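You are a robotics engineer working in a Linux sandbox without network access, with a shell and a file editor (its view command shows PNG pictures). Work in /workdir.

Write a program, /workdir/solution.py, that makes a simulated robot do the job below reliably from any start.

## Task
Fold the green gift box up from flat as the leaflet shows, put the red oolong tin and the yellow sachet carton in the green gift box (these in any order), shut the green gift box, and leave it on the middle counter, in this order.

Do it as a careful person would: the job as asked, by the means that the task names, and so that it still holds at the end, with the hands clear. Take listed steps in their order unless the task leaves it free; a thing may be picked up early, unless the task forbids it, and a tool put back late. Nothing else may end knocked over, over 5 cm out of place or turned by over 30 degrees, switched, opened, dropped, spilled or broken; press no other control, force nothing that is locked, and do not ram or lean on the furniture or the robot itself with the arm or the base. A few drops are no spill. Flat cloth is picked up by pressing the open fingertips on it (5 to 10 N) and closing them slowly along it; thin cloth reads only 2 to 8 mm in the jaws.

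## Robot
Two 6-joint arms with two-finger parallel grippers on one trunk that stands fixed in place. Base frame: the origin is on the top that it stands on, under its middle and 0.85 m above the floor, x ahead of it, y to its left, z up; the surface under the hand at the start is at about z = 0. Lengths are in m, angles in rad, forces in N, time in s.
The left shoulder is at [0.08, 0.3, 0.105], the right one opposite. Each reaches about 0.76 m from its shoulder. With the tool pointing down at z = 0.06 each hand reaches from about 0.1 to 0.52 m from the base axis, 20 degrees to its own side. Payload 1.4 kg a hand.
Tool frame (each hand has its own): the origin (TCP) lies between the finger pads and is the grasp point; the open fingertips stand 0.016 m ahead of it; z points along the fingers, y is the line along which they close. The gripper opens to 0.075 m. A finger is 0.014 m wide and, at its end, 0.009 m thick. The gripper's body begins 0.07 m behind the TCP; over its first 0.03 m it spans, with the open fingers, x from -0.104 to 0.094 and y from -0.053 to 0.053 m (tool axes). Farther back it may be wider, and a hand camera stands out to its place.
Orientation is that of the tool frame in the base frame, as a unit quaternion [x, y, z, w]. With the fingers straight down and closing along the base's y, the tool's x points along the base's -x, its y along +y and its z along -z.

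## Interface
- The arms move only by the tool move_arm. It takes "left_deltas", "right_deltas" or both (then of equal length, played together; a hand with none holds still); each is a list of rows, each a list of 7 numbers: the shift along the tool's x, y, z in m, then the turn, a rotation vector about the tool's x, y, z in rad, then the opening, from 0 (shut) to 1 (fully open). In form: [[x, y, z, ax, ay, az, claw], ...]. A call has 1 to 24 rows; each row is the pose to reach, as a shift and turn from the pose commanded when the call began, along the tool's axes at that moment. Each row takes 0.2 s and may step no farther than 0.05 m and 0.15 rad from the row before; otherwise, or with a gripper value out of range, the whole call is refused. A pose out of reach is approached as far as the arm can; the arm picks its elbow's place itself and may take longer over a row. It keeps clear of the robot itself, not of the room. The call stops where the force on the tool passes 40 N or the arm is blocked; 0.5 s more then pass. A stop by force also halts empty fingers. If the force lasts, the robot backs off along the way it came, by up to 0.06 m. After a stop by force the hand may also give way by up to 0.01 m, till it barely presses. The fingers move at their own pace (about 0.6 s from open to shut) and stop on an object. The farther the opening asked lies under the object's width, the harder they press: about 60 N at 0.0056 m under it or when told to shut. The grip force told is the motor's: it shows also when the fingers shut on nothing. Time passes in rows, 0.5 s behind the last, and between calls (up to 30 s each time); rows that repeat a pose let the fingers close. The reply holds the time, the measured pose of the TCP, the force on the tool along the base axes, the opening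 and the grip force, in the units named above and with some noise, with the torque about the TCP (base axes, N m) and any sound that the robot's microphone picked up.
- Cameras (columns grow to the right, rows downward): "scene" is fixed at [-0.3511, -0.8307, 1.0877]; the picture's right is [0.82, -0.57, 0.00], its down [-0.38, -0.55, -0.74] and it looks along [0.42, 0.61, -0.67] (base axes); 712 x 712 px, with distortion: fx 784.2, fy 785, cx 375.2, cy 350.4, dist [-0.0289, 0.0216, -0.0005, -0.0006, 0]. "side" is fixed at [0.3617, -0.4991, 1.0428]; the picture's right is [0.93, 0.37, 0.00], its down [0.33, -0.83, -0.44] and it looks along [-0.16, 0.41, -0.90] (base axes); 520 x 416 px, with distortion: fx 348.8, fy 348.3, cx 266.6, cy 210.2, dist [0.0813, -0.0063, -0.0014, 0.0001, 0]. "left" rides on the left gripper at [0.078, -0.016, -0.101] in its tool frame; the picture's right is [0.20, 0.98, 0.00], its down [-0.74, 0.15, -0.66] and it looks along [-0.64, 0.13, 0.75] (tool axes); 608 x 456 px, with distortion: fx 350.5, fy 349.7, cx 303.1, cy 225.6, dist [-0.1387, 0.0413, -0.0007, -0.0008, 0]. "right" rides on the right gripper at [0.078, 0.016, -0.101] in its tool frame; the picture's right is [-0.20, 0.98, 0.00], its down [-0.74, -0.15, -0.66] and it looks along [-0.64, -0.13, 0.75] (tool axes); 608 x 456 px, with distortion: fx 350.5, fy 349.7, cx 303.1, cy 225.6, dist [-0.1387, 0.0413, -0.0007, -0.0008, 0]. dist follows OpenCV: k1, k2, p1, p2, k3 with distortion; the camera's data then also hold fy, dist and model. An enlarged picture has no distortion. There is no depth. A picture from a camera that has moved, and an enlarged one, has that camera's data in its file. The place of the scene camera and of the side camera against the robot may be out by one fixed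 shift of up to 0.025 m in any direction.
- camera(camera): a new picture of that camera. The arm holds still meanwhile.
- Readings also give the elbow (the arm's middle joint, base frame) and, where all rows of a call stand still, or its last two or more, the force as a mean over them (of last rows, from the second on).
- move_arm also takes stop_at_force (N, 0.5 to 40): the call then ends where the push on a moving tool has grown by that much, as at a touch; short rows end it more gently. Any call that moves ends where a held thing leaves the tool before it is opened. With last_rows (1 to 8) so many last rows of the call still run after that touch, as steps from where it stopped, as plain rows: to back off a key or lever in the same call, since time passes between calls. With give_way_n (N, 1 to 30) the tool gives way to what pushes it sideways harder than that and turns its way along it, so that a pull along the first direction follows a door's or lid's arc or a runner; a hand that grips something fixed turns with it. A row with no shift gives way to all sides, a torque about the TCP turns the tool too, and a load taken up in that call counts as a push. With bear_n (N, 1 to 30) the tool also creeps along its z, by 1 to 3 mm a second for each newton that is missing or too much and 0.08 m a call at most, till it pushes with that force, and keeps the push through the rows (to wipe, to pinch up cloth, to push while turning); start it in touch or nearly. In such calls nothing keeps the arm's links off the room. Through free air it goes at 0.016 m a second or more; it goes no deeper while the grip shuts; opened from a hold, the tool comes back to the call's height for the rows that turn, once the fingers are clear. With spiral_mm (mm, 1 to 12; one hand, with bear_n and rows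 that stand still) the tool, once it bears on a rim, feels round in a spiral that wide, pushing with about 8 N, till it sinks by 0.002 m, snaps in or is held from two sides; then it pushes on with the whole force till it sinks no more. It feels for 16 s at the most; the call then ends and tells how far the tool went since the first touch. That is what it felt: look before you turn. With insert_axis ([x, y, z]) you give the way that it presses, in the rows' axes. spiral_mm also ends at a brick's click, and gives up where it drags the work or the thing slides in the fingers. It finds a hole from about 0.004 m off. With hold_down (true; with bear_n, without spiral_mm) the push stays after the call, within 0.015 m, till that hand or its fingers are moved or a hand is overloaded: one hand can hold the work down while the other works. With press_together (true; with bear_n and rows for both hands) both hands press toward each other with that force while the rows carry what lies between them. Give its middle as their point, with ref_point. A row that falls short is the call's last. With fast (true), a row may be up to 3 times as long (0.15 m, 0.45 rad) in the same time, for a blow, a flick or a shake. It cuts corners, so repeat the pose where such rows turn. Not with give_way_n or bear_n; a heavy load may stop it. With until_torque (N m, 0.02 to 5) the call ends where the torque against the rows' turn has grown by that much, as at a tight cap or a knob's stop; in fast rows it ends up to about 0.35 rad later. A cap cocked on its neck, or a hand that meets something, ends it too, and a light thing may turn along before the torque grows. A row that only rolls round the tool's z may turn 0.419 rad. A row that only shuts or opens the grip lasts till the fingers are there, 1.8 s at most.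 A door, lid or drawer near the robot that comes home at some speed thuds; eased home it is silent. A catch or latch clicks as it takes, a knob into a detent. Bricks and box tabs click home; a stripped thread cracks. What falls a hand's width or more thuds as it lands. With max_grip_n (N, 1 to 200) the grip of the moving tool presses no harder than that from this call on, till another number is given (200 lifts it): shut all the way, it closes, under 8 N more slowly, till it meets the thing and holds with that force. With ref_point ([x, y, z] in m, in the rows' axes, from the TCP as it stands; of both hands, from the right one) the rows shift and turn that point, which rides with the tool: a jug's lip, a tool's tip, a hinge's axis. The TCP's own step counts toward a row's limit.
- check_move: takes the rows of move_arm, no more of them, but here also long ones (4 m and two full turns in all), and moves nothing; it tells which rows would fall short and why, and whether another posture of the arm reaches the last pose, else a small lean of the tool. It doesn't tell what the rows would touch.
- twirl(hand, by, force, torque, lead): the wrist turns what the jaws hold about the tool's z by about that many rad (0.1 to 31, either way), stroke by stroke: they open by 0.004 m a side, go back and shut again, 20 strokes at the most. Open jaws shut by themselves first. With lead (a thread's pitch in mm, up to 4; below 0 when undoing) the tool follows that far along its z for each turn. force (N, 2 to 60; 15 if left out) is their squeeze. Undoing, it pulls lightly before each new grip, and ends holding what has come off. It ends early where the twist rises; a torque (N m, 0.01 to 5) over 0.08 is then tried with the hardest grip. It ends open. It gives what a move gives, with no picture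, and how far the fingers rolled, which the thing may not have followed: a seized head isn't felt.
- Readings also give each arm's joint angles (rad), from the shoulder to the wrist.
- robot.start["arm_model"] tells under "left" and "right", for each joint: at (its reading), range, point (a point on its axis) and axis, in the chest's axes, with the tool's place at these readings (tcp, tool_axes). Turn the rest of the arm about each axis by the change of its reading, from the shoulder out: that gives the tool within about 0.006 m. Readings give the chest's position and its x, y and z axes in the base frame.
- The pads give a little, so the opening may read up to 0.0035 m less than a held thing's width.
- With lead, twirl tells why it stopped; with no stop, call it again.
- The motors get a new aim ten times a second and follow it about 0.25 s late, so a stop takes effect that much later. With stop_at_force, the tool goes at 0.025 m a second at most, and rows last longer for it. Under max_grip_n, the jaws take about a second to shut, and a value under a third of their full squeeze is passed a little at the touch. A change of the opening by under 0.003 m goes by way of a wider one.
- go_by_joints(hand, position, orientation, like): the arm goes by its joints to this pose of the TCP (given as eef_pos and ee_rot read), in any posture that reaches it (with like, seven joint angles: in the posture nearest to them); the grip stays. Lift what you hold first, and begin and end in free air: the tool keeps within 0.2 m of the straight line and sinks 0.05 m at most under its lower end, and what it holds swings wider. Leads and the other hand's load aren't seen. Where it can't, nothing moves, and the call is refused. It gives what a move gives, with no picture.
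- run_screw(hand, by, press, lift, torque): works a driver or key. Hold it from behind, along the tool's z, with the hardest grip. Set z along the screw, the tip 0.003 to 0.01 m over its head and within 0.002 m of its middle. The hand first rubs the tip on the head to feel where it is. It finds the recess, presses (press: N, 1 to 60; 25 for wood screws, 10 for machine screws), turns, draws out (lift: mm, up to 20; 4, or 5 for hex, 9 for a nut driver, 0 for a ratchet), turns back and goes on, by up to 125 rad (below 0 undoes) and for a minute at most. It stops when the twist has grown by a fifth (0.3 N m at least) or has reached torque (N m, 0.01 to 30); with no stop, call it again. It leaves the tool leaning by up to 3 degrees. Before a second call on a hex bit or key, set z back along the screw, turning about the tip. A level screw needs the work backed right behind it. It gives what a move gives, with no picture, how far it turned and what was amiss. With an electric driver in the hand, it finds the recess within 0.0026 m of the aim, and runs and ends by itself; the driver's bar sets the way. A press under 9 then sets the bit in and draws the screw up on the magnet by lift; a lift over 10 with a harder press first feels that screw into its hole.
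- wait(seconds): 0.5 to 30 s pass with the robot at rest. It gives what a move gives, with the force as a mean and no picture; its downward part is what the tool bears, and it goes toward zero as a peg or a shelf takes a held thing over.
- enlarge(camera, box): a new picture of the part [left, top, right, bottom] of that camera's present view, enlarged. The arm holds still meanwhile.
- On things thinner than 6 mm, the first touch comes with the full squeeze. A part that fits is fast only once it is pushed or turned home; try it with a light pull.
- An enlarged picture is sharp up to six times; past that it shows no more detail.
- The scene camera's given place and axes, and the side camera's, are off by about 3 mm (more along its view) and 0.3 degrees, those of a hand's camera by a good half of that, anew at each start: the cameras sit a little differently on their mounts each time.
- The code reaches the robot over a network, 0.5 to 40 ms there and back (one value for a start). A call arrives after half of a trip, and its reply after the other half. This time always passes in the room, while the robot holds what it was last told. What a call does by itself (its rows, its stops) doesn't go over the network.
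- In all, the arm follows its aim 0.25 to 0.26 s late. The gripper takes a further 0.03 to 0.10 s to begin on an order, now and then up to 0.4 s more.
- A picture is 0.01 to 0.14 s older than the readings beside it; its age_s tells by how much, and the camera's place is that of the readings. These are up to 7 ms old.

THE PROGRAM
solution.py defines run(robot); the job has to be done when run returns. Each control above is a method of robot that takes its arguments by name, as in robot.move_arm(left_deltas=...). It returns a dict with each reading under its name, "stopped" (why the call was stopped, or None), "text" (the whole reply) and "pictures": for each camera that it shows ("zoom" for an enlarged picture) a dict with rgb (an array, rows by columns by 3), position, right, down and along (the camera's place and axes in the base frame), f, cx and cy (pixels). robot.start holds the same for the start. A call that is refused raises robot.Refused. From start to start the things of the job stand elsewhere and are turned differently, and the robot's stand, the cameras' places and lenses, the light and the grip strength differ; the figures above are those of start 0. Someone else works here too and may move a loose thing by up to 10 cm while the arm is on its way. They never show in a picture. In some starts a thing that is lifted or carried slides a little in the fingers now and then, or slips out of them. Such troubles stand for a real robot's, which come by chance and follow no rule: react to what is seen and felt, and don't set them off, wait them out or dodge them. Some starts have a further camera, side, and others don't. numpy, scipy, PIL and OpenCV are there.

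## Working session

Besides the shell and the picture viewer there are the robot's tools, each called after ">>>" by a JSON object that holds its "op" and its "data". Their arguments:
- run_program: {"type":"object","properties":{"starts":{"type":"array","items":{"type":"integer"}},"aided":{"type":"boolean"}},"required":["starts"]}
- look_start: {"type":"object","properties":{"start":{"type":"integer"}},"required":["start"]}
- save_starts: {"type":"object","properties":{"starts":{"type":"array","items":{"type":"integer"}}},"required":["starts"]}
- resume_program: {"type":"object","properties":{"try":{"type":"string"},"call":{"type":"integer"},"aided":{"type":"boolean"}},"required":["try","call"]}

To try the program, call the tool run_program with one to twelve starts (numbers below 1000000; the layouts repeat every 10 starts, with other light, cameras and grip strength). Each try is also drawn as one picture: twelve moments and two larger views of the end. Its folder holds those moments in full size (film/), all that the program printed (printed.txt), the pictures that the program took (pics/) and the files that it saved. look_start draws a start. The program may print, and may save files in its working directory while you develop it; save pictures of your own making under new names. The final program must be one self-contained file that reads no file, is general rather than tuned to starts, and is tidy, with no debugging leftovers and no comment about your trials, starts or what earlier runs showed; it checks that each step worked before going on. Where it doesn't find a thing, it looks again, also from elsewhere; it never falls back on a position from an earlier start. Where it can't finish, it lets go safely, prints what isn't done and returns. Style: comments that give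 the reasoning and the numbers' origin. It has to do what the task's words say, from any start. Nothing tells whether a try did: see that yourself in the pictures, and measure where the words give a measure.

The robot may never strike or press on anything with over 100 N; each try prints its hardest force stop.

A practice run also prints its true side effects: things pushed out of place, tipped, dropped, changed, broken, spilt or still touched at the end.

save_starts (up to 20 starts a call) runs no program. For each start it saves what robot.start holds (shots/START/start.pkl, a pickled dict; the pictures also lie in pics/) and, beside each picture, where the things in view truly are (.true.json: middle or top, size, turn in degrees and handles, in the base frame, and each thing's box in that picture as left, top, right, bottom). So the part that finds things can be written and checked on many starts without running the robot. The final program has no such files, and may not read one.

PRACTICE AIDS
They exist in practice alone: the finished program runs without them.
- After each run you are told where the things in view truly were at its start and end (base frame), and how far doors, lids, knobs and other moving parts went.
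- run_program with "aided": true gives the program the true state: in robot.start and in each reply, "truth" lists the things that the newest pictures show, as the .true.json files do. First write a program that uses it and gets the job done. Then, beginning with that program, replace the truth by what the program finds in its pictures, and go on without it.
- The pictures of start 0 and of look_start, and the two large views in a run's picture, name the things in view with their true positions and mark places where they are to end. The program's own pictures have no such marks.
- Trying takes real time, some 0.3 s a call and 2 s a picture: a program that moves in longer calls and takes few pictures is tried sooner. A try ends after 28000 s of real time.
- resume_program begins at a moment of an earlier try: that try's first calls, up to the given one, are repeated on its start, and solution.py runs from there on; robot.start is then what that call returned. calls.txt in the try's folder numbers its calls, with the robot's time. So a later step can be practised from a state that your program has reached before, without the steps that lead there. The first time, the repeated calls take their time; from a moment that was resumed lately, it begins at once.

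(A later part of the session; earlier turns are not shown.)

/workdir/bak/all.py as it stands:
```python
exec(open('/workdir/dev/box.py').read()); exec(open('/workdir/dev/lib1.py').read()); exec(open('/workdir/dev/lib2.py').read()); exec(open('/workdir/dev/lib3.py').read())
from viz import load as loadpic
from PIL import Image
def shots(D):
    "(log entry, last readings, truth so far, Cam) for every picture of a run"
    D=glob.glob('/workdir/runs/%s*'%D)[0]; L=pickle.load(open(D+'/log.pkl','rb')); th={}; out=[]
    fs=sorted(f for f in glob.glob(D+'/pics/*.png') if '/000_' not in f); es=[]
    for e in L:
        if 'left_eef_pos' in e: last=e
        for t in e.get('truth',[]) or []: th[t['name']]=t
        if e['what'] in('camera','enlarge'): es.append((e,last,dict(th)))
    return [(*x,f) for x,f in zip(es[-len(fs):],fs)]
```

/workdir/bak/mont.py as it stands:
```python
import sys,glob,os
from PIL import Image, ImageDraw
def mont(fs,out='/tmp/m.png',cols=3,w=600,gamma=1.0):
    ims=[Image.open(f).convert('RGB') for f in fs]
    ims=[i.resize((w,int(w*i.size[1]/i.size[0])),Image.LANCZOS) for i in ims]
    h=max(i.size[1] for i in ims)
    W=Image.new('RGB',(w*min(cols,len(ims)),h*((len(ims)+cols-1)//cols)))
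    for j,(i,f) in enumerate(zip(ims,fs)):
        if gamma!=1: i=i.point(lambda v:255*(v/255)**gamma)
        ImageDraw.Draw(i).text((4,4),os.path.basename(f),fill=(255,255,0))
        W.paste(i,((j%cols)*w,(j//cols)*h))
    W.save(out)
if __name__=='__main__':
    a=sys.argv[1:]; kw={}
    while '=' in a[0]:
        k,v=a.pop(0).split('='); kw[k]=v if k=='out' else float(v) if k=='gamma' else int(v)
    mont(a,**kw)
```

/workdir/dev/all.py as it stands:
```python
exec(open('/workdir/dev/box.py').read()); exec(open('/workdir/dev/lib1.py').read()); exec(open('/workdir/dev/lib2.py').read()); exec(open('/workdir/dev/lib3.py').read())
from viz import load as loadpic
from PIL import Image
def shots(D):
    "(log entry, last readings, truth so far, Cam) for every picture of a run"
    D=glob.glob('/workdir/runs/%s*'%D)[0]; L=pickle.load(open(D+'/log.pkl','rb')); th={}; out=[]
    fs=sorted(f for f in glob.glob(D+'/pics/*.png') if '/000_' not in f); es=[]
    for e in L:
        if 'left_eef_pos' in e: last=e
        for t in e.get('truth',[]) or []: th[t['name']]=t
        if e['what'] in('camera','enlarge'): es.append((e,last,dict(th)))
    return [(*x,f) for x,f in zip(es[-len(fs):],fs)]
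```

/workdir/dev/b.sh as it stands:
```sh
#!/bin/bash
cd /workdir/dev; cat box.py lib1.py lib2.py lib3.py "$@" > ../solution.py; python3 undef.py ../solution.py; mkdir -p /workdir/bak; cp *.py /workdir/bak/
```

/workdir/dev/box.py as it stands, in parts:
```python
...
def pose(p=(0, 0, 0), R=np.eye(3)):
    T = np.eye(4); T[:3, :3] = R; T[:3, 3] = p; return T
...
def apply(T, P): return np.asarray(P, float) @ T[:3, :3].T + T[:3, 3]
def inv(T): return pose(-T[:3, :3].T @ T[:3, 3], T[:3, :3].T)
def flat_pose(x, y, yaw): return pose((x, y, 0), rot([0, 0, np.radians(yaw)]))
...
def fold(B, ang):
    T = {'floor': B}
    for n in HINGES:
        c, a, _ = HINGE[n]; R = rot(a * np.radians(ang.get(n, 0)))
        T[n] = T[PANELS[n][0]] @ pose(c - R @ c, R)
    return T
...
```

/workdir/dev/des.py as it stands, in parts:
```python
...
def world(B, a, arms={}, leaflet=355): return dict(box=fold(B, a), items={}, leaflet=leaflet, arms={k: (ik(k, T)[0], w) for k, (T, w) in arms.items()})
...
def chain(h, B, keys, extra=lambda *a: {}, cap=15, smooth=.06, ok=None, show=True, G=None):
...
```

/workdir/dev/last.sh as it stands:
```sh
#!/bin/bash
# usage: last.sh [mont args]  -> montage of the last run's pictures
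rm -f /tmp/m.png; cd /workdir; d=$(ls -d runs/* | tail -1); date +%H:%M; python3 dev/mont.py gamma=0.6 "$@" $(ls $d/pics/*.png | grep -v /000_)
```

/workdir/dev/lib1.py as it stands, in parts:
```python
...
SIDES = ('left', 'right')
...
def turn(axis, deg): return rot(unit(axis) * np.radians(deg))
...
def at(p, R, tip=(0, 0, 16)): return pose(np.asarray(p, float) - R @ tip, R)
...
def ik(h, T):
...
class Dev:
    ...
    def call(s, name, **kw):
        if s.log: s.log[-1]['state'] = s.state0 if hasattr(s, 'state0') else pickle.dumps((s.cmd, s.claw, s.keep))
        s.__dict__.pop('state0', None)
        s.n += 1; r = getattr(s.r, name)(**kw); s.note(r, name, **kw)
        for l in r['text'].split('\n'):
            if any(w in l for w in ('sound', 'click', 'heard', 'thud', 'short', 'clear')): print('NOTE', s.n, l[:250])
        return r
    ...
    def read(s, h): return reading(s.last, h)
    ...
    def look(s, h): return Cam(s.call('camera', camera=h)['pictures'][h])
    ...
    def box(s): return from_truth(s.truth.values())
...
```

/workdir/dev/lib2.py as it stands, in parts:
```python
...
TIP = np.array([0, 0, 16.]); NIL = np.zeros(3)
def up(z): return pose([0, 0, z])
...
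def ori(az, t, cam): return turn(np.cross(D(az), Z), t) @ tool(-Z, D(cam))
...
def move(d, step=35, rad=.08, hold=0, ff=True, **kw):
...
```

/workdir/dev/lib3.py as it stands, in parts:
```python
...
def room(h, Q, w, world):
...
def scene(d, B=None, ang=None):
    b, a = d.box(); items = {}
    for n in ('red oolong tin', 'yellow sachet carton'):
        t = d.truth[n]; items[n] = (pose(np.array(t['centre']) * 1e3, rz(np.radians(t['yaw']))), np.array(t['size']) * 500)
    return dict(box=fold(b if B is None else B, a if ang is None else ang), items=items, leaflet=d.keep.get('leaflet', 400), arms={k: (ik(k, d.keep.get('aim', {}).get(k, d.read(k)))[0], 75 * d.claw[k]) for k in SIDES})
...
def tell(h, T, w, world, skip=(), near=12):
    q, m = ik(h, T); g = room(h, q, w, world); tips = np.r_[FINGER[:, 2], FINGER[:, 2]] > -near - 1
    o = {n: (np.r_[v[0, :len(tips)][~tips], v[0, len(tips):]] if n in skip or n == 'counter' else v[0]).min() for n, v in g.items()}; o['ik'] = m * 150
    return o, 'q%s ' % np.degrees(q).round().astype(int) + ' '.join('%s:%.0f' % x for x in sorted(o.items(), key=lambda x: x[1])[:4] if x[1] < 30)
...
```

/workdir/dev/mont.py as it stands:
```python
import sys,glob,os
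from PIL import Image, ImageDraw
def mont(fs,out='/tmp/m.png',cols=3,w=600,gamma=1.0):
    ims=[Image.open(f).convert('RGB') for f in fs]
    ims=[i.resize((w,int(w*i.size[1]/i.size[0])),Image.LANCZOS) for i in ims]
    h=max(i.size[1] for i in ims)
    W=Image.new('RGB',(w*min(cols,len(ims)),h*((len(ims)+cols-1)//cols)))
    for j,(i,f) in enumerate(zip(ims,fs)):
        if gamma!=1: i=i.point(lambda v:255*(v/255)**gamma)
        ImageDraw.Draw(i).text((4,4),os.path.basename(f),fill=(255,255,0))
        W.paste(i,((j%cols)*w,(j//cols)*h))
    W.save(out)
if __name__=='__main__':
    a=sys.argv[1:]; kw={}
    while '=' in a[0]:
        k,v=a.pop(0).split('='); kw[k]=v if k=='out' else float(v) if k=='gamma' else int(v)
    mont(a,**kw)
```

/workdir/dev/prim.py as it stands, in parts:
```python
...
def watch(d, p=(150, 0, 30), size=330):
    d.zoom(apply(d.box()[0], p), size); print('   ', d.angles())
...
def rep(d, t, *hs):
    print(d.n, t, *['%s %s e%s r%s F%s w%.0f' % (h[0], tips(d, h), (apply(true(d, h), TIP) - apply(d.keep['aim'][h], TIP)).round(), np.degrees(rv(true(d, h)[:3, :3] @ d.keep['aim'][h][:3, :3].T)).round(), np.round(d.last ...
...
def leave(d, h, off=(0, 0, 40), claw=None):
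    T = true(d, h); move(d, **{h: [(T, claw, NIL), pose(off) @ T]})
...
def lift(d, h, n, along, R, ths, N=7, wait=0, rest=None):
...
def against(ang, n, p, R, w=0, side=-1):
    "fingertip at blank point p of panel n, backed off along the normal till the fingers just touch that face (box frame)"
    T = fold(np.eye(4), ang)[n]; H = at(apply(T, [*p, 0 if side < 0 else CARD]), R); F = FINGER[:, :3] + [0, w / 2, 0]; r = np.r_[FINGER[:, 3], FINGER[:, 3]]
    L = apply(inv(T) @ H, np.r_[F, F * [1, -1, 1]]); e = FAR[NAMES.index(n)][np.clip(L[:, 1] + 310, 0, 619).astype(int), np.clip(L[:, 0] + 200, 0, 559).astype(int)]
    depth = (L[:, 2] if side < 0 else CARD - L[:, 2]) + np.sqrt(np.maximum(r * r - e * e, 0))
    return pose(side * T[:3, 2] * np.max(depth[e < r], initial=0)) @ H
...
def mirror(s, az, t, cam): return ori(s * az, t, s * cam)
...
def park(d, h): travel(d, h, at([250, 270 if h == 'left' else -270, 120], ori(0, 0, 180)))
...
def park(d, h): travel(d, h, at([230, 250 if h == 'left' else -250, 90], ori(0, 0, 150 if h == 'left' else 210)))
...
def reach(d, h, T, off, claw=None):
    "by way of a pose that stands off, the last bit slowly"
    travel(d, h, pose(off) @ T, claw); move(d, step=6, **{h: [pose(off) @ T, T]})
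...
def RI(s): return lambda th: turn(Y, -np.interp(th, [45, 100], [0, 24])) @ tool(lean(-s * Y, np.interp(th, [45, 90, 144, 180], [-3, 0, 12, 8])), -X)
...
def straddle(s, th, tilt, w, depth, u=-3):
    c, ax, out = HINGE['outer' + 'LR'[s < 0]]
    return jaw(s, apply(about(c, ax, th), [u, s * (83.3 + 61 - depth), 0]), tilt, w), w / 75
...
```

```bash
cd /workdir/dev; cat > e25.py <<'E'
FROM = ('050_start9', 204)
def job(d):
    h = 'left'; s = 1; k = 'L'; B, a = d.box()
    def W(*x, F=0): T, c = straddle(s, *x); return B @ T, c, -s * F * B[:3, 1]
    t0 = a['outer' + k] - 10; T, c, _ = W(t0, 48, 54, -18); reach(d, h, T, [0, 8 * s, 8], c); move(d, step=8, **{h: [W(t0, 48, 54, 12)]}); rep(d, 'in', h)
    move(d, step=6, hold=1, left=[W(t, 45, 52, 14, F=2) for t in (55, 65, 75)] + [W(90, 45, 52, 18, F=1), W(90, 25, 50, 22, F=1)]); d.look(h); rep(d, 'up', h)
    move(d, step=6, hold=2, left=[W(90, 25, 36, 22)]); d.look(h); rep(d, 'w36', h)
    leave(d, 'right', (0, -10, 15)); park(d, 'right')
    for x in ((20, 28, 23), (12, 20, 25), (5, 13, 26), (0, 7, 27)):
        move(d, step=6, hold=3, left=[W(90, *x)]); d.look(h); rep(d, 'roll g%.0f' % d.last['left_finger_force'], h)
    G = W(90, 0, 9, 27)[0]
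    move(d, hold=5, left=[(G, .2)]); d.look(h); rep(d, 'loose', h)
    move(d, hold=6, left=[(G, 0)], max_grip_n=8); d.look(h); rep(d, 'light g%.0f' % d.last['left_finger_force'], h)
    for z in (4, 8, 12):
        move(d, hold=1, step=2, left=[up(-z) @ G]); rep(d, 'down%d' % z, h)
    d.look(h); move(d, hold=4, left=[(up(-12) @ G, .3)]); d.look(h); rep(d, 'open', h)
    move(d, hold=1, left=[(up(40) @ G, .6)]); d.call('wait', seconds=3); d.look(h); rep(d, 'away', h); watch(d, (0, 0, 50), 380)
E
./b.sh prim.py e25.py
```

```text
built
```

>>> {"op": "resume_program", "data": {"try": "050_start9", "call": 204, "aided": true}}

```text
start 9: the program ran to its end; ended at 418 s after 31 calls; force stops 0; side effects: gift box left inner is still touched; picture: runs/053_start9/film.png
truly, at the start (base frame, m): green gift box middle [0.133, 0.069, 0.002], turned -102.0 degrees; red oolong tin middle [0.289, 0.321, 0.009], turned 114.0 degrees; green gift box inside top [0.137, 0.068, 0.003], turned -102.0 degrees; yellow sachet carton middle [0.372, -0.156, 0.009], turned 23.0 degrees; middle counter top [0.23, 0.02, 0.0], turned -90.0 degrees; gift box leaflet middle [0.504, 0.117, 0.133], turned -90.0 degrees; green gift box left lid wing middle [0.311, 0.128, 0.002], turned to 0.0 degrees (shut 90.0, open 0.0); green gift box left back ear middle [0.233, 0.153, 0.002], turned to 0.0 degrees (shut 90.0, open 0.0); green gift box left inner wall middle [0.17, 0.246, 0.002], turned to -0.0 degrees (shut 90.0, open 0.0); green gift box left wall top middle [0.163, 0.213, 0.002], turned to -0.0 degrees (shut 90.0, open 0.0); green gift box left outer wall middle [0.156, 0.18, 0.002], turned to -0.0 degrees (shut 90.0, open 0.0); green gift box right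 lid wing middle [0.273, -0.057, 0.002], turned to 0.0 degrees (shut 90.0, open 0.0); green gift box tuck flap middle [0.367, 0.02, 0.002], turned to -0.0 degrees (shut 90.0, open 0.0); green gift box lid middle [0.292, 0.035, 0.002], turned to -0.0 degrees (shut 90.0, open 0.0); green gift box back wall middle [0.213, 0.052, 0.002], turned to -0.0 degrees (shut 90.0, open 0.0); green gift box right back ear middle [0.191, -0.048, 0.002], turned to 0.0 degrees (shut 90.0, open 0.0)
truly, at the end (base frame, m): green gift box middle [0.241, -0.055, 0.002], turned -88.0 degrees; red oolong tin middle [0.299, 0.338, 0.009], turned 126.0 degrees; green gift box inside top [0.245, -0.055, 0.004], turned -88.0 degrees; yellow sachet carton middle [0.372, -0.156, 0.009], turned 23.0 degrees; middle counter top [0.23, 0.02, 0.0], turned -90.0 degrees; green gift box left inner wall middle [0.237, 0.043, 0.063], turned to 95.1 degrees (shut 90.0, open 0.0); green gift box left wall top middle [0.236, 0.07, 0.051], turned to 18.5 degrees (shut 90.0, open 0.0); green gift box left front ear middle [0.2, 0.029, 0.035], turned to 75.9 degrees (shut 90.0, open 0.0); green gift box left outer wall middle [0.237, 0.048, 0.025], turned to 49.3 degrees (shut 90.0, open 0.0); green gift box left back ear middle [0.276, 0.03, 0.036], turned to 80.1 degrees (shut 90.0, open 0.0); green gift box left lid wing middle [0.32, 0.043, 0.108], turned to 0.2 degrees (shut 90.0, open 0.0); green gift box right inner wall middle [0.247, -0.236, 0.002], turned to 0.8 degrees (shut 90.0, open 0.0); green gift box right wall top middle [0.246, -0.203, 0.002], turned to 0.9 degrees (shut 90.0, open 0.0); green gift box front wall middle [0.182, -0.057, 0.031], turned to 75.6 degrees (shut 90.0, open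 0.0); green gift box right front ear middle [0.182, -0.159, 0.03], turned to -10.6 degrees (shut 90.0, open 0.0); green gift box back wall middle [0.301, -0.053, 0.031], turned to 73.5 degrees (shut 90.0, open 0.0)
truly, parts that move: green gift box left lid wing turns from 90 (shut) to 0 (open) degrees: 0 at the start, 0 to 0.2 on the way, 0.2 at the end; green gift box left back ear turns from 90 (shut) to 0 (open) degrees: 0 at the start, 0 to 90 on the way, 80.1 at the end; green gift box left inner wall turns from 90 (shut) to 0 (open) degrees: -0 at the start, -0 to 128.8 on the way, 95.1 at the end; green gift box left wall top turns from 90 (shut) to 0 (open) degrees: -0 at the start, -0 to 40.6 on the way, 18.5 at the end; green gift box left outer wall turns from 90 (shut) to 0 (open) degrees: -0 at the start, -0 to 90.4 on the way, 49.3 at the end; green gift box right lid wing turns from 90 (shut) to 0 (open) degrees: 0 at the start, 0 to 0 on the way, 0 at the end; green gift box tuck flap turns from 90 (shut) to 0 (open) degrees: -0 at the start, -0 to -0 on the way, -0 at the end; green gift box lid turns from 90 (shut) to 0 (open) degrees: -0 at the start, -0.4 to -0 on the way, -0.4 at the end
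oll g1 l [-4.2 76.2 50.8] e[ 3. -9.  6.] r[-2. -1. -0.] F[0. 3. 1.] w28 [244. -53.   2.] 0 t0 | back=72.2 bearL=88.5 fearL=88.6 fearR=-10.6 front=75.0 innerL=119.7 outerL=87.5 topL=7.3 tuck=49.7 wingR=-5.3
217 roll g3 l [-2.4 77.3 48.7] e[  4. -13.   9.] r[-3. -1. -0.] F[-0.  3.  5.] w20 [243. -54.   2.] 0 t0 | back=72.3 bearL=89.9 fearL=90.0 fearR=-10.6 front=75.0 innerL=128.7 outerL=90.4 topL=14.6 tuck=49.7 wingR=-5.3
219 roll g28 l [-1.1 80.5 47.3] e[  5. -13.  10.] r[-3. -2.  0.] F[-4. -1. 13.] w15 [243. -54.   5.] 0 t2 | back=72.4 bearL=89.9 fearL=89.9 fearR=-10.6 front=75.1 innerL=125.1 outerL=90.4 topL=31.3 tuck=49.7 wingR=-5.3
221 roll g60 l [-2.8 81.6 46.6] e[  5. -15.  11.] r[-4. -2.  0.] F[-2.  0. 14.] w11 [243. -54.   3.] -1 t1 | back=72.6 bearL=89.9 fearL=90.0 fearR=-10.6 front=75.2 innerL=124.4 outerL=90.4 topL=40.6 tuck=49.7 wingR=-5.3
223 loose l [-2.7 78.1 41.2] e[ 4. -8.  6.] r[-2. -1.  0.] F[ 1. -3.  8.] w17 [242. -45.   2.] -1 t0 | back=72.7 bearL=89.9 fearL=89.9 fearR=-10.6 front=75.3 innerL=123.8 outerL=90.3 topL=35.2 tuck=49.7 wingR=-5.3
225 light g12 l [-2.6 78.1 41.3] e[ 4. -8.  6.] r[-2. -1.  0.] F[-2. -4.  8.] w18 [242. -45.   2.] -1 t0 | back=73.0 bearL=89.7 fearL=89.7 fearR=-10.6 front=75.3 innerL=122.1 outerL=90.2 topL=35.9 tuck=49.7 wingR=-5.3
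226 down4 l [-1.9 77.7 38.8] e[ 5. -9.  7.] r[-2. -2. -0.] F[-4.  1. 18.] w18 [242. -45.   2.] -1 t0 | back=73.1 bearL=89.8 fearL=89.7 fearR=-10.6 front=75.4 innerL=122.3 outerL=90.2 topL=37.0 tuck=49.7 wingR=-5.3
227 down8 l [-1.5 77.6 35.3] e[ 6. -9.  8.] r[-2. -2.  0.] F[-3.  0. 16.] w19 [243. -45.   2.] -1 t0 | back=73.3 bearL=89.8 fearL=89.7 fearR=-10.6 front=75.5 innerL=121.6 outerL=90.2 topL=38.5 tuck=49.7 wingR=-5.3
228 down12 l [-0.7 77.6 31.8] e[ 7. -9.  8.] r[-2. -2.  0.] F[-4.  2. 18.] w19 [243. -45.   2.] -1 t0 | back=73.5 bearL=89.8 fearL=89.7 fearR=-10.6 front=75.5 innerL=122.0 outerL=90.2 topL=39.8 tuck=49.7 wingR=-5.3
231 open l [-3.  74.5 25.1] e[ 5. -6.  2.] r[-1. -2.  0.] F[ 2. -2.  4.] w24 [242. -39.   2.] -2 t0 | back=73.7 bearL=89.9 fearL=89.9 fearR=-10.6 front=75.6 innerL=123.7 outerL=90.3 topL=34.0 tuck=49.7 wingR=-5.3
234 away l [-1.5 99.  76.5] e[-1.  3.  1.] r[ 1.  0. -0.] F[ 0. -0. -3.] w45 [241. -55.   2.] 2 t0 | back=73.5 bearL=80.1 fearL=75.9 fearR=-10.6 front=75.6 innerL=95.1 outerL=49.3 topL=18.5 tuck=49.7 wingR=-5.3
    [241. -55.   2.] 2 t0 | back=73.5 bearL=80.1 fearL=75.9 fearR=-10.6 front=75.6 innerL=95.1 outerL=49.3 topL=18.5 tuck=49.7 wingR=-5.3
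```

```bash
cd /workdir; head -8 runs/053_start9/printed.txt; bash dev/last.sh cols=4 w=480
```

```text
207 in l [ -5.  105.9  47.8] e[-2. -1.  0.] r[-0. -0. -0.] F[1. 2. 4.] w54 [240. -39.   2.] 0 t0 | back=72.3 bearL=80.1 fearL=76.0 fearR=-10.7 front=75.7 innerL=107.7 outerL=51.1 topL=6.7 tuck=49.7 wingR=-5.3
209 up l [-3.5 64.2 49.8] e[-1.  2. -1.] r[ 1. -1. -0.] F[-1.  6. -1.] w50 [240. -39.   2.] 0 t0 | back=72.2 bearL=89.9 fearL=89.9 fearR=-10.7 front=75.1 innerL=100.3 outerL=90.3 topL=6.2 tuck=49.7 wingR=-5.3
211 w36 l [-2.4 72.3 45.6] e[ 1.  4. -3.] r[ 1. -0. -0.] F[-1. -0. -0.] w34 [240. -39.   2.] 0 t0 | back=72.1 bearL=90.0 fearL=90.0 fearR=-10.6 front=75.0 innerL=118.7 outerL=90.4 topL=8.0 tuck=49.7 wingR=-5.3
215 roll g1 l [-4.2 76.2 50.8] e[ 3. -9.  6.] r[-2. -1. -0.] F[0. 3. 1.] w28 [244. -53.   2.] 0 t0 | back=72.2 bearL=88.5 fearL=88.6 fearR=-10.6 front=75.0 innerL=119.7 outerL=87.5 topL=7.3 tuck=49.7 wingR=-5.3
217 roll g3 l [-2.4 77.3 48.7] e[  4. -13.   9.] r[-3. -1. -0.] F[-0.  3.  5.] w20 [243. -54.   2.] 0 t0 | back=72.3 bearL=89.9 fearL=90.0 fearR=-10.6 front=75.0 innerL=128.7 outerL=90.4 topL=14.6 tuck=49.7 wingR=-5.3
219 roll g28 l [-1.1 80.5 47.3] e[  5. -13.  10.] r[-3. -2.  0.] F[-4. -1. 13.] w15 [243. -54.   5.] 0 t2 | back=72.4 bearL=89.9 fearL=89.9 fearR=-10.6 front=75.1 innerL=125.1 outerL=90.4 topL=31.3 tuck=49.7 wingR=-5.3
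221 roll g60 l [-2.8 81.6 46.6] e[  5. -15.  11.] r[-4. -2.  0.] F[-2.  0. 14.] w11 [243. -54.   3.] -1 t1 | back=72.6 bearL=89.9 fearL=90.0 fearR=-10.6 front=75.2 innerL=124.4 outerL=90.4 topL=40.6 tuck=49.7 wingR=-5.3
223 loose l [-2.7 78.1 41.2] e[ 4. -8.  6.] r[-2. -1.  0.] F[ 1. -3.  8.] w17 [242. -45.   2.] -1 t0 | back=72.7 bearL=89.9 fearL=89.9 fearR=-10.6 front=75.3 innerL=123.8 outerL=90.3 topL=35.2 tuck=49.7 wingR=-5.3
13:16
```

View /tmp/m.png

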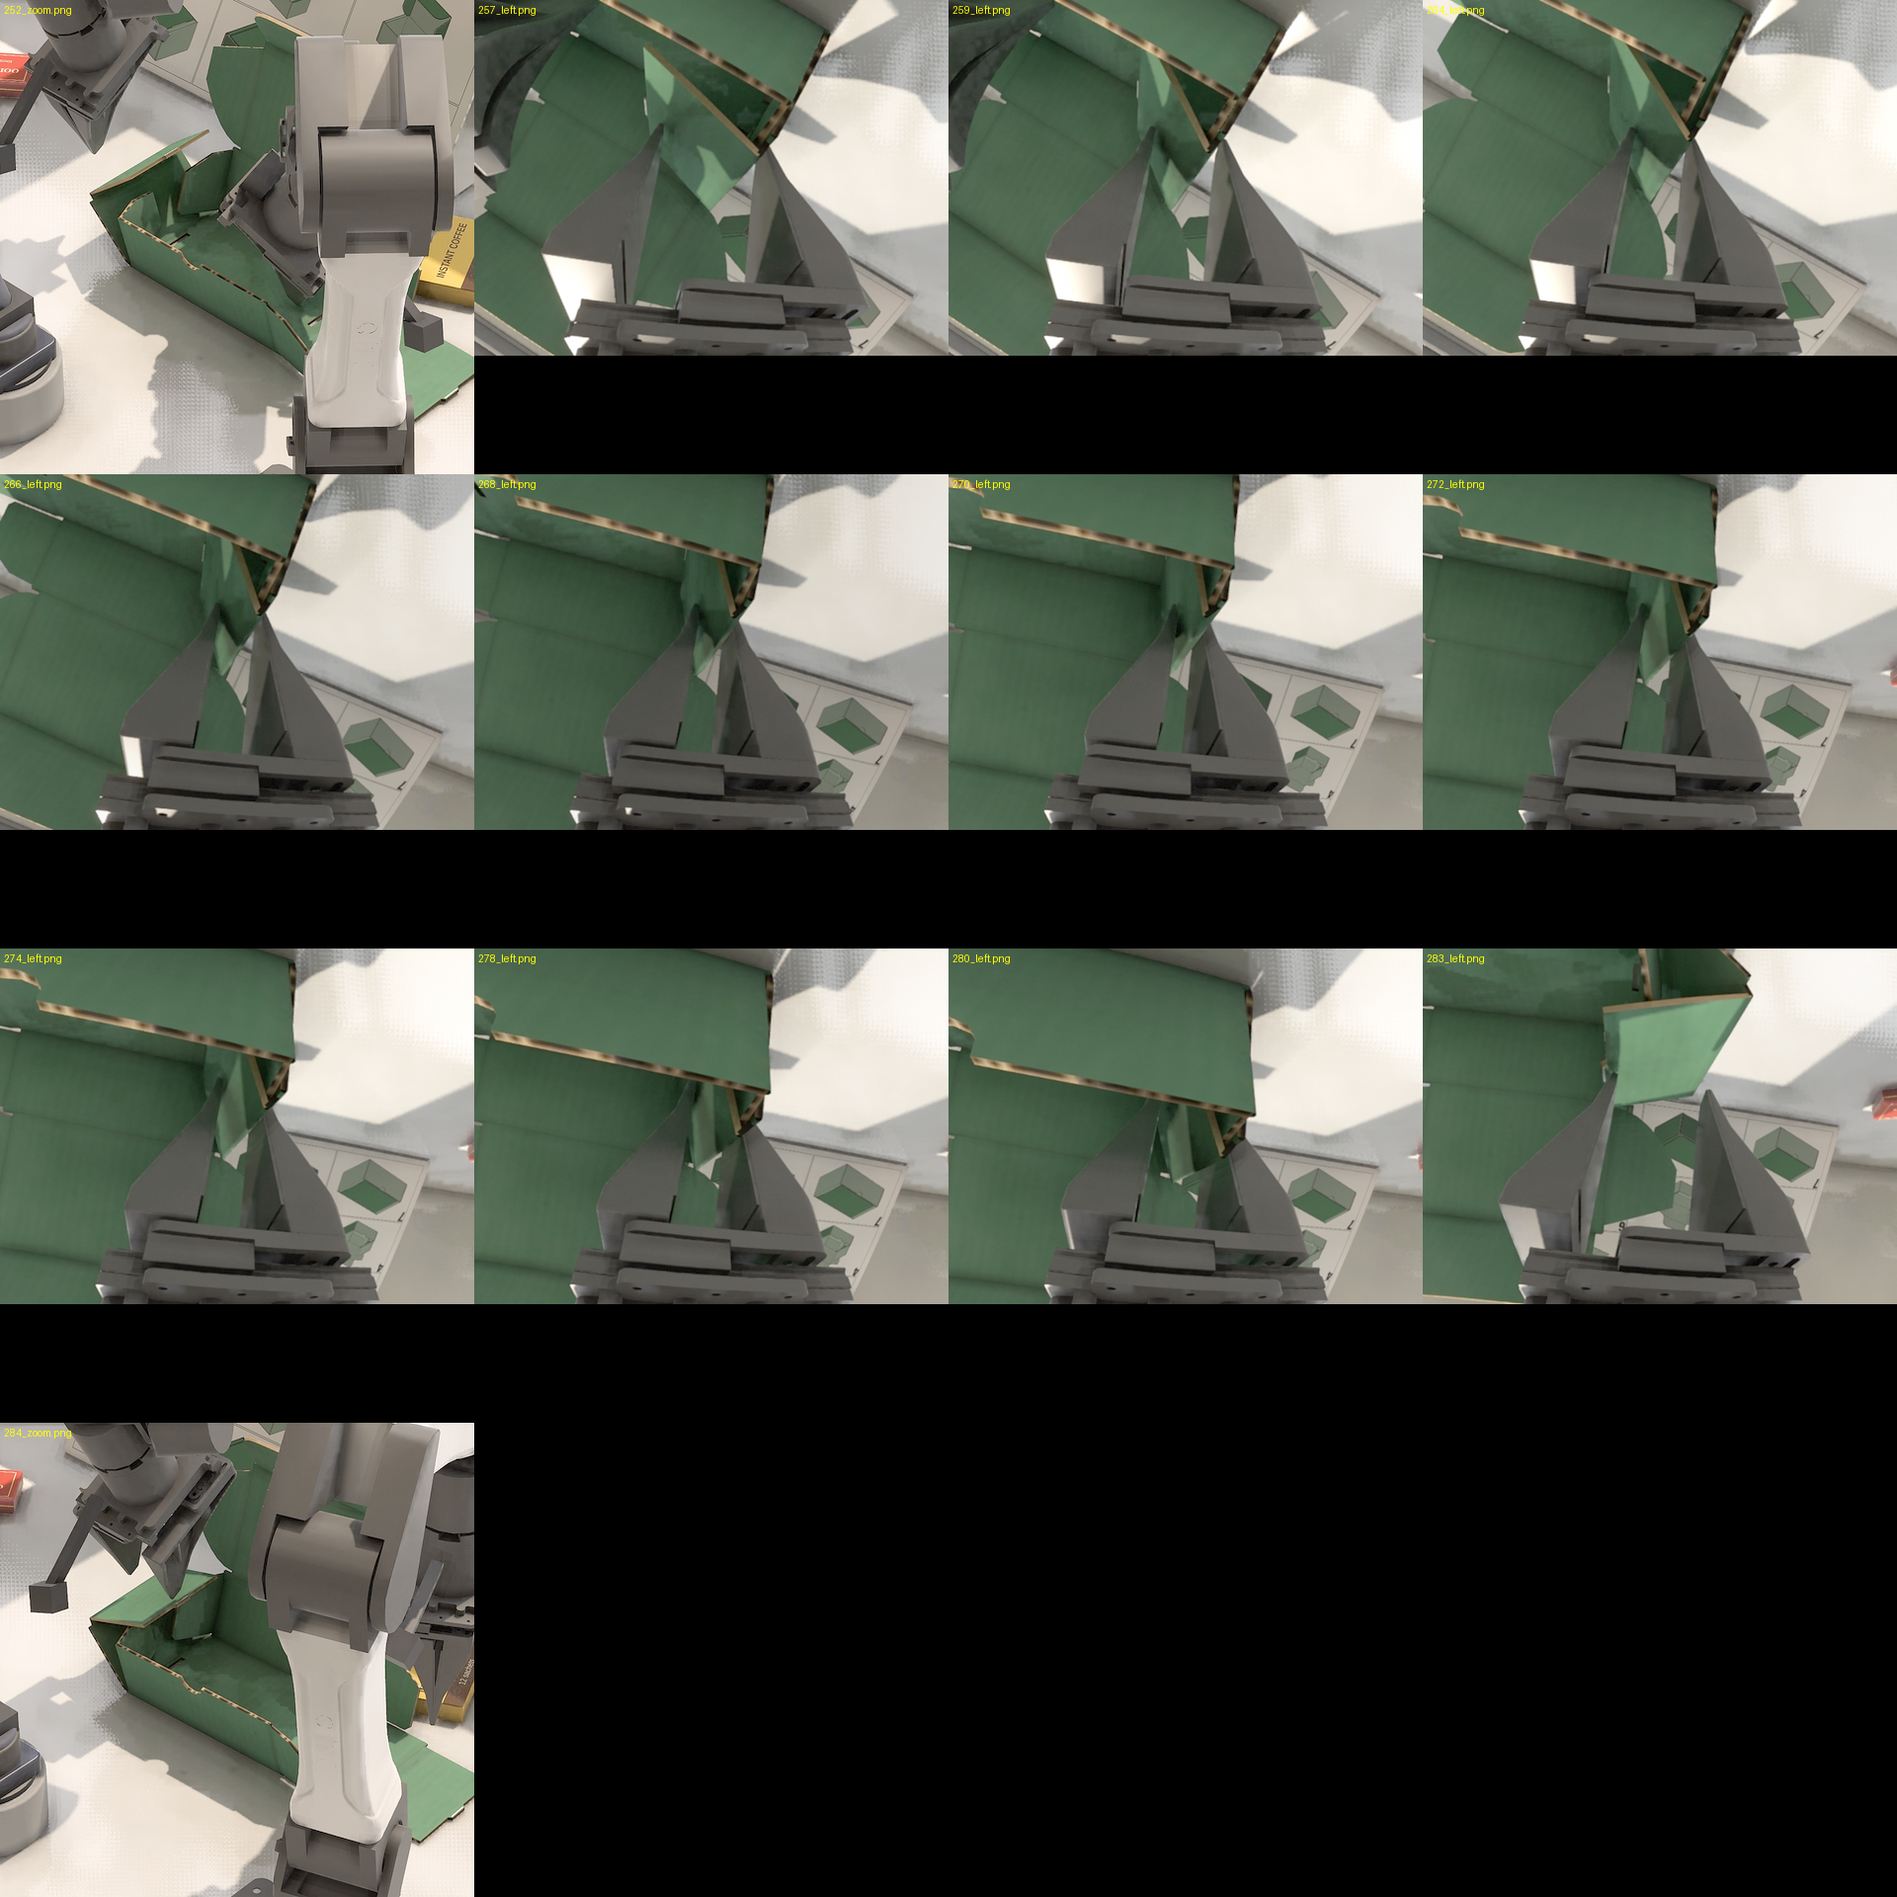

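```bash
cd /workdir; cut -c1-200 runs/049_start9/printed.txt | head -40
```

```text
132 wall r [-59.4 -47.2  37.8] e[-1. -0. -1.] r[ 0.  1. -0.] F[1. 2. 1.] w2 [243. -36.   2.] 0 t1 | back=75.3 fearL=-10.8 fearR=-10.8 front=81.4 outerR=-2.3 tuck=49.8 wingR=-5.4
    [243. -36.   2.] 0 t1 | back=75.3 fearL=-10.8 fearR=-10.8 front=81.4 outerR=-2.3 tuck=49.8 wingR=-5.4
136 touch right -4.1 F11
137 hold r [  0.9 -51.3   1.2] e[ 3. -1. -3.] r[-1. -2. -0.] F[ 5.  6. 12.] w0 [242. -36.   2.] 0 t0 | back=75.3 fearL=-10.8 fearR=-10.8 front=81.4 tuck=49.8 wingR=-5.4
141 bearL60 l [ 20.5 109.5  16.7] e[-4.  0. -1.] r[ 0.  0. -0.] F[ 6.  0. -1.] w0 [242. -37.   2.] 0 t0 | back=80.8 bearL=58.4 fearL=-10.8 fearR=-10.8 front=81.4 tuck=49.8 wingR=-5.4
143 bearL128 l [23.1 60.7 18.7] e[ 4. -0.  0.] r[ 0. -1.  0.] F[-3.  5.  0.] w0 [242. -37.   2.] 0 t0 | back=76.4 bearL=136.8 fearL=-10.8 fearR=-10.8 front=81.4 tuck=49.8 wingR=-5.4
    [241. -37.   2.] 0 t0 | back=74.4 bearL=79.9 fearL=-10.8 fearR=-10.8 front=81.4 tuck=49.8 wingR=-5.4
151 fearL60 l [-23.4 108.7  13.9] e[-1.  1. -2.] r[ 0.  0. -0.] F[-4.  4. -2.] w0 [241. -37.   2.] 0 t0 | back=74.4 bearL=79.9 fearL=61.5 fearR=-10.8 front=87.3 tuck=49.7 wingR=-5.4
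153 fearL128 l [-17.1  60.1  18.5] e[-1. -2.  2.] r[-0. -1. -1.] F[-1.  4.  1.] w0 [241. -37.   2.] 0 t0 | back=74.4 bearL=80.1 fearL=129.3 fearR=-10.7 front=80.7 tuck=49.7 wingR=-5.4
    [241. -38.   2.] 0 t0 | back=74.4 bearL=73.5 fearL=76.2 fearR=-10.7 front=79.2 tuck=49.7 wingR=-5.4
158 seen l [ 0.3 -2.5  1.1] [0.5 1.3 0.8] 0.15 95
159 touch left -0.3 F24
160 pre l [-25.  220.4  -0.3] e[0. 0. 0.] r[ 0. -0.  0.] F[-5. 10. -1.] w0 [241. -38.   2.] 0 t0 | back=74.4 bearL=73.5 fearL=76.2 fearR=-10.7 front=79.2 tuck=49.7 wingR=-5.4
163 45 l [-25.4 198.   45.5] e[-0. -5.  2.] r[-1. -1. -0.] F[-1.  8.  2.] w0 [241. -38.   2.] 0 t0 | back=74.3 bearL=73.5 fearL=76.2 fearR=-10.7 front=79.2 innerL=33.0 topL=16.8 tuck=49.7 wingR=-5.4
165 rest l [-27.2 228.7  50.5] e[-2.  1.  2.] r[0. 0. 0.] F[ 1. -0. -4.] w0 [241. -38.   2.] 0 t0 | back=74.3 bearL=73.5 fearL=76.2 fearR=-10.7 front=79.2 innerL=12.7 topL=3.7 tuck=49.7 wingR=-5.3
167 seen l [ 0.4  0.7 -3.1] [ 0.6 -0.1  0.6] 0.14 101
168 pre l [-23.  216.7   7.9] e[ 2.  2. -0.] r[ 1. -1. -0.] F[4. 3. 2.] w0 [241. -38.   2.] 0 t0 | back=74.3 bearL=73.5 fearL=76.2 fearR=-10.7 front=79.2 innerL=12.8 topL=3.5 tuck=49.7 wingR=-5.3
171 45 l [-23.  198.4  35.9] e[ 2. -2.  1.] r[-0. -1. -1.] F[-3.  8. -1.] w0 [241. -38.   2.] 0 t0 | back=74.3 bearL=73.5 fearL=76.2 fearR=-10.7 front=79.2 innerL=32.3 topL=15.2 tuck=49.7 wingR=-5.3
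173 90 l [-22.5 146.2  55.7] e[  3. -13.   1.] r[-3. -1. -0.] F[1. 1. 1.] w0 [241. -39.   2.] 0 t0 | back=74.3 bearL=73.5 fearL=76.2 fearR=-10.7 front=79.2 innerL=87.7 outerL=5.1 topL=14.6 tuck=49.7 w
175 140 l [-22.  123.3  39.2] e[ 3.  2. -1.] r[ 0. -1.  1.] F[ 1. -2.  3.] w0 [241. -39.   2.] 0 t0 | back=74.3 bearL=73.5 fearL=76.2 fearR=-10.7 front=79.2 innerL=123.3 outerL=5.0 topL=14.6 tuck=49.7
177 178 l [-26.9 113.3  17.7] e[-2.  6.  4.] r[ 2. -0. -1.] F[-3. 10. 20.] w0 [241. -39.   2.] 0 t0 | back=74.3 bearL=74.8 fearL=75.5 fearR=-10.7 front=80.5 innerL=155.1 topL=5.8 tuck=49.7 wingR=-5.3
180 rest l [-25.9 166.8  85.7] e[-2.  2.  1.] r[0. 0. 0.] F[ 2.  1. -3.] w0 [240. -39.   2.] 0 t0 | back=74.3 bearL=74.8 fearL=76.2 fearR=-10.7 front=76.8 innerL=89.7 topL=5.4 tuck=49.7 wingR=-5.3
182 seen l [ 1.7  0.2 -1.2] [0.8 0.2 0.8] 0.14 71
183 touch left -1.0 F18
184 pre l [-18.1 162.5   3.5] e[-1.  5.  2.] r[1. 0. 0.] F[-3.  6.  0.] w0 [240. -39.   2.] 0 t0 | back=74.3 bearL=74.8 fearL=76.2 fearR=-10.7 front=76.8 innerL=106.6 topL=6.5 tuck=49.7 wingR=-5.3
187 20 l [-18.4 156.4  26.7] e[-2.  2.  3.] r[ 0. -0. -1.] F[4. 4. 2.] w0 [240. -39.   2.] 0 t0 | back=74.3 bearL=74.8 fearL=76.2 fearR=-10.7 front=76.8 innerL=98.0 outerL=19.6 topL=6.5 tuck=49.7 wing
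189 45 l [-18.9 140.6  51.2] e[-2.  2.  3.] r[ 0.  0. -1.] F[-0. 10.  2.] w0 [240. -39.   2.] 0 t0 | back=74.3 bearL=74.8 fearL=76.2 fearR=-10.7 front=76.8 innerL=97.7 outerL=44.3 topL=6.5 tuck=49.7 w
191 rest l [-16.3 168.2  50.8] e[ 0.  4. -0.] r[0. 0. 0.] F[-1. -0. -4.] w0 [240. -39.   2.] 0 t0 | back=74.3 bearL=74.8 fearL=76.2 fearR=-10.7 front=76.8 innerL=90.1 outerL=16.9 topL=5.5 tuck=49.7 wi
193 seen l [ 0.7  1.2 -1.6] [0.6 0.3 0.7] 0.20 103
194 pre l [-13.9 161.4  10. ] e[ 2. 11.  3.] r[ 2. -1.  0.] F[0. 5. 0.] w0 [240. -39.   2.] 0 t0 | back=74.3 bearL=74.8 fearL=76.2 fearR=-10.7 front=76.8 innerL=106.2 outerL=4.9 topL=5.6 tuck=49.7 win
197 45 l [-14.2 151.5  38.2] e[ 2. 15.  5.] r[ 4. -1. -1.] F[ 0. 12.  2.] w0 [240. -40.   2.] 0 t0 | back=74.3 bearL=74.8 fearL=76.2 fearR=-10.7 front=76.8 innerL=98.1 outerL=30.1 topL=5.6 tuck=49.7 w
199 85 l [-11.8 149.7  43.6] e[ 3. 52. -7.] r[12. -2.  1.] F[-2.  9. 11.] w0 [240. -40.   2.] 0 t0 | back=74.3 bearL=74.8 fearL=76.2 fearR=-10.7 front=76.8 innerL=97.6 outerL=37.1 topL=5.6 tuck=49.7 w
201 rest l [-15.3 155.1  57.5] e[ 1.  5. -2.] r[1. 0. 0.] F[-0. -0. -2.] w0 [240. -40.   2.] 0 t0 | back=74.3 bearL=74.8 fearL=76.2 fearR=-10.7 front=76.8 innerL=90.1 outerL=17.5 topL=5.4 tuck=49.7 wi
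    [240. -40.   2.] 0 t0 | back=74.3 bearL=74.8 fearL=76.2 fearR=-10.7 front=76.8 innerL=90.1 outerL=17.5 topL=5.4 tuck=49.7 wingR=-5.3
206 roll l [-3.4 72.  70.2] e[-0. -7.  5.] r[-1. -0. -1.] F[-1.  6. -1.] w52 [240. -40.   2.] 0 t0 | back=74.3 bearL=78.9 fearL=78.0 fearR=-10.7 front=76.2 innerL=132.4 outerL=17.9 topL=10.1 tuck=49.7
208 roll l [-2.9 59.1 71.7] e[ 0. -7.  7.] r[-2. -1. -1.] F[ 0.  6. -1.] w52 [240. -40.   2.] 0 t0 | back=74.3 bearL=79.9 fearL=76.2 fearR=-10.7 front=76.2 innerL=119.5 outerL=14.1 topL=10.1 tuck=49.7
210 roll l [-4.8 54.  54.8] e[-2. -8.  4.] r[-2. -0. -1.] F[-0.  5. -2.] w48 [240. -40.   2.] 0 t0 | back=74.3 bearL=79.9 fearL=75.8 fearR=-10.7 front=76.2 innerL=90.9 outerL=14.1 topL=6.9 tuck=49.7 w
214 roll l [-4.8 61.3 39.1] e[-2. -4.  2.] r[-1. -0. -0.] F[-1.  5. -1.] w42 [240. -41.   2.] 0 t0 | back=74.3 bearL=79.9 fearL=72.2 fearR=-10.6 front=76.2 innerL=90.9 outerL=14.0 topL=6.8 tuck=49.7 w
216 roll l [ 2.9 73.  30.8] e[ 5. -1.  2.] r[-0. -1. -0.] F[ 0. -4.  5.] w24 [239. -42.   4.] 0 t2 | back=74.7 bearL=77.1 fearL=66.6 fearR=-10.6 front=84.1 innerL=90.9 outerL=14.0 topL=6.8 tuck=49.7 w
218 roll l [ 3.2 84.3 27.4] e[6. 5. 3.] r[ 1. -2.  0.] F[-3. -1. 10.] w15 [240. -42.  10.] 0 t6 | back=75.7 bearL=74.1 fearL=62.0 fearR=-10.6 front=86.2 innerL=90.8 outerL=13.8 outerR=-2.8 topL=6.8 tu
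```

```bash
cd /workdir/dev; cat >> prim.py <<'E'
def sideway(d, s, a):
    "pose of the shut jaws on the inner wall, r from its crease, for outer wall angle th, top ph and inner ps"
    k = 'LR'[s < 0]
    def P(th, ph, ps, r):
        R = turn(X, -s * np.interp(th + ph + ps, [60, 150, 210], [50, 48, 25])) @ ori(0, np.interp(th, [0, 45], [15, 30]), 180)
        A = {'outer' + k: th, 'top' + k: ph, 'inner' + k: ps}
        return against(A, 'inner' + k, (-3, s * (151 + r)), R), fold(np.eye(4), A)['inner' + k][:3, 2]
    return P
def roll2(d, s, free):
    k = 'LR'[s < 0]; h = SIDES[s < 0]; B, a = d.box()
    def W(*x, F=0): T, c = straddle(s, *x); return B @ T, c, -s * F * B[:3, 1]
    t0 = a['outer' + k] - 10; T, c, _ = W(t0, 48, 54, -18); reach(d, h, T, [0, 8 * s, 8], c); move(d, step=8, **{h: [W(t0, 48, 54, 12)]}); rep(d, 'in', h)
    move(d, step=6, hold=1, **{h: [W(t, 45, 52, 14, F=2) for t in (55, 65, 75)] + [W(90, 45, 48, 16, F=1), W(90, 35, 38, 14, F=1)]}); d.look(h); rep(d, 'up', h)
    move(d, step=6, hold=2, **{h: [W(90, 20, 36, 24)]}); d.look(h); rep(d, 'w36', h)
    free()
    for x in ((8, 30, 32), (0, 20, 38), (0, 12, 42), (0, 8, 46)):
        move(d, step=6, hold=3, **{h: [W(90, *x)]}); d.look(h); rep(d, 'roll g%.0f' % d.last[h + '_finger_force'], h)
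    G = W(90, 0, 9, 46)[0]
    move(d, hold=5, **{h: [(G, .3)]}); rep(d, 'loose', h)
    move(d, hold=1, **{h: [(up(60) @ G, .6)]}); d.call('wait', seconds=3); d.look(h); rep(d, 'away', h); watch(d, (0, 0, 50), 380)
E
cat > e26.py <<'E'
FROM = ('049_start9', 165)
def job(d):
    h = 'left'; s = 1; k = 'L'
    lift(d, h, 'inner' + k, -25 * s, RI(s), (45, 72), N=6, wait=3, rest=38)
    B, a = d.box(); P = sideway(d, s, a); ph, ps = a['top' + k], a['inner' + k]
    def W(*x, F=1): T, n = P(*x); return B @ T, None, F * B[:3, :3] @ n
    T = W(0, ph, ps, 40)[0]; print(tell(h, T, 0, scene(d))[1], apply(inv(B) @ T, TIP))
    reach(d, h, pose([0, 5 * s, 1]) @ T, [0, 15 * s, 25], 0); rep(d, 'under', h)
    for a, b in ((0, 30), (30, 60), (60, 90)):
        move(d, step=8, **{h: [W(t, ph + min(t, 8), ps + min(t, 10), np.interp(t, [0, 40, 90], [40, 30, 20])) for t in np.linspace(a, b, 4)]}); d.look(h); rep(d, 'sweep%d' % b, h)
    for x in ((30, 48, 25), (50, 48, 31), (70, 48, 37), (85, 48, 44)):
        move(d, step=6, hold=1, **{h: [W(90, *x)]}); d.look(h); rep(d, 'top%d' % x[0], h)
    d.call('wait', seconds=5)
    move(d, step=10, **{h: [W(90, 50, 45, 31, F=0), W(70, 45, 40, 25, F=0), W(45, 40, 35, 25, F=0), pose([0, 20 * s, 20]) @ W(45, 40, 35, 25)[0]]}); d.look(h); rep(d, 'rest', h)
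    roll2(d, s, lambda: (leave(d, 'right', (0, -10, 15)), park(d, 'right')))
E
./b.sh prim.py e26.py; cat > t.py <<'E'
from des import *
class d: pass
B=flat_pose(241,-38,0); P=sideway(None,1,None)
for x in [(0,8,30,40),(10,16,40,38),(30,16,40,32),(60,16,40,26),(90,16,40,20),(90,50,48,31),(90,85,48,44)]:
    T=B@P(*x)[0]; W=world(B,dict(back=74,front=79,bearL=76,fearL=76,outerL=x[0],topL=x[1],innerL=x[2]),{'right':(B@at([-3,-50,3],mirror(1,80,36,280)),0)},400)
    print(x,apply(inv(B)@T,TIP),tell('left',T,0,W,('innerL',))[1], round(room('left',ik('left',T)[0],0,W)['counter'].min(),1))
E
python3 t.py
```

```text
built
(0, 8, 30, 40) [ -3.  189.2  18.4] q[ -2 -18 158  15  47 -19] body:-10 innerL:7 counter:28 12.3
(10, 16, 40, 38) [ -3.  172.9  46.1] q[ -8 -28 158  17  43 -30] body:7 innerL:13 39.9
(30, 16, 40, 32) [ -3.  150.6  68.2] q[-19 -39 159  14  31 -44] innerL:17 topL:28 61.7
(60, 16, 40, 26) [ -3.  109.1  86.7] q[-37 -40 157   9  13 -57] topL:19 outerL:25 innerL:25 80.0
(90, 16, 40, 20) [-3.  68.  84.7] q[-47 -30 154   2   4 -63] topL:12 outerL:17 innerL:25 78.1
(90, 50, 48, 31) [-3.  46.4 70.1] q[-57 -18 140  14  -9 -63] innerL:18 topL:19 outerL:24 64.5
(90, 85, 48, 44) [-3. 38. 40.] q[-61  -8 136  16 -15 -63] innerL:5 topL:8 outerL:12 fearL:18 35.1
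```

```bash
cd /workdir/dev; cat > t.py <<'E'
from des import *
B=flat_pose(241,-38,0)
G=np.array([(az,t,c%360) for az in range(220,330,15) for t in (24,36,48) for c in range(120,300,15)])
keys=[]
for x in [(0,8,30,36),(10,16,40,34),(30,16,40,30),(60,16,40,26),(90,16,40,20),(90,50,48,31),(90,85,48,44)]:
    A=dict(back=74,front=79,bearL=76,fearL=76,outerL=x[0],topL=x[1],innerL=x[2])
    W=world(B,A,{'right':(B@at([-3,-50,3],mirror(1,80,36,280)),0)},400); W['items']={'tin':(pose([260,390,9]),np.array([120,120,9]))}
    keys.append((x,W,lambda R,A=A,x=x: against(A,'innerL',(-3,151+x[3]),R),0,{'innerL':70,'counter':10}))
def extra(h,B,Ts,lab): 
    b=np.array([apply(inv(B)@T,TIP) for T in Ts]); return {'under':(205-b[:,1])*1.5} if lab[0]==0 else {}
chain('left',B,keys,extra,cap=25,G=G)
E
time python3 t.py
```

```text
  (0, 8, 30, 36) [265  36 180] tip [ -3. 190.  10.] q [-10.  -0. 137.  39.  36. -11.] counter:13 body:18 under:22 topL:36
  (10, 16, 40, 34) [280  24 180] tip [ -3. 174.  41.] q [-23. -11. 133.  44.  20. -26.] topL:33 innerL:35 outerL:39 body:43
  (30, 16, 40, 30) [295  24 180] tip [ -3. 152.  66.] q [-32. -15. 131.  44.  13. -34.] topL:30 outerL:35 wingL:45 innerL:53
  (60, 16, 40, 26) [310  24 180] tip [ -3. 110.  87.] q [-44. -13. 123.  46.   2. -45.] topL:24 outerL:29 fearL:38 bearL:41
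  (90, 16, 40, 20) [325  24 180] tip [-3. 68. 84.] q [-55.  -5. 116.  46.  -8. -53.] topL:15 outerL:20 fearL:34 bearL:37
  (90, 50, 48, 31) [325  24 180] tip [-3. 47. 68.] q [-57.  -0. 116.  42.  -9. -56.] topL:22 outerL:26 wingL:32 lid:32
  (90, 85, 48, 44) [325  24 180] tip [-3. 39. 39.] q [-58.   3. 119.  36.  -9. -56.] topL:16 other arm:21 outerL:21 wingL:24
real	0m7.555s
user	0m7.175s
sys	0m0.584s
```

```bash
cd /workdir/dev; python3 - <<'E'
s=open('prim.py').read()
s=s.replace("R = turn(X, -s * np.interp(th + ph + ps, [60, 150, 210], [50, 48, 25])) @ ori(0, np.interp(th, [0, 45], [15, 30]), 180)","R = mirror(s, np.interp(th, [0, 30, 90], [265, 290, 310]), np.interp(th, [0, 30], [38, 32]), 180)")
open('prim.py','w').write(s)
s=open('e26.py').read()
s=s.replace("W(0, ph, ps, 40)","W(0, ph, ps, 36)").replace("[40, 30, 20]","[36, 30, 20]")
open('e26.py','w').write(s)
E
./b.sh prim.py e26.py
```

```text
built
```

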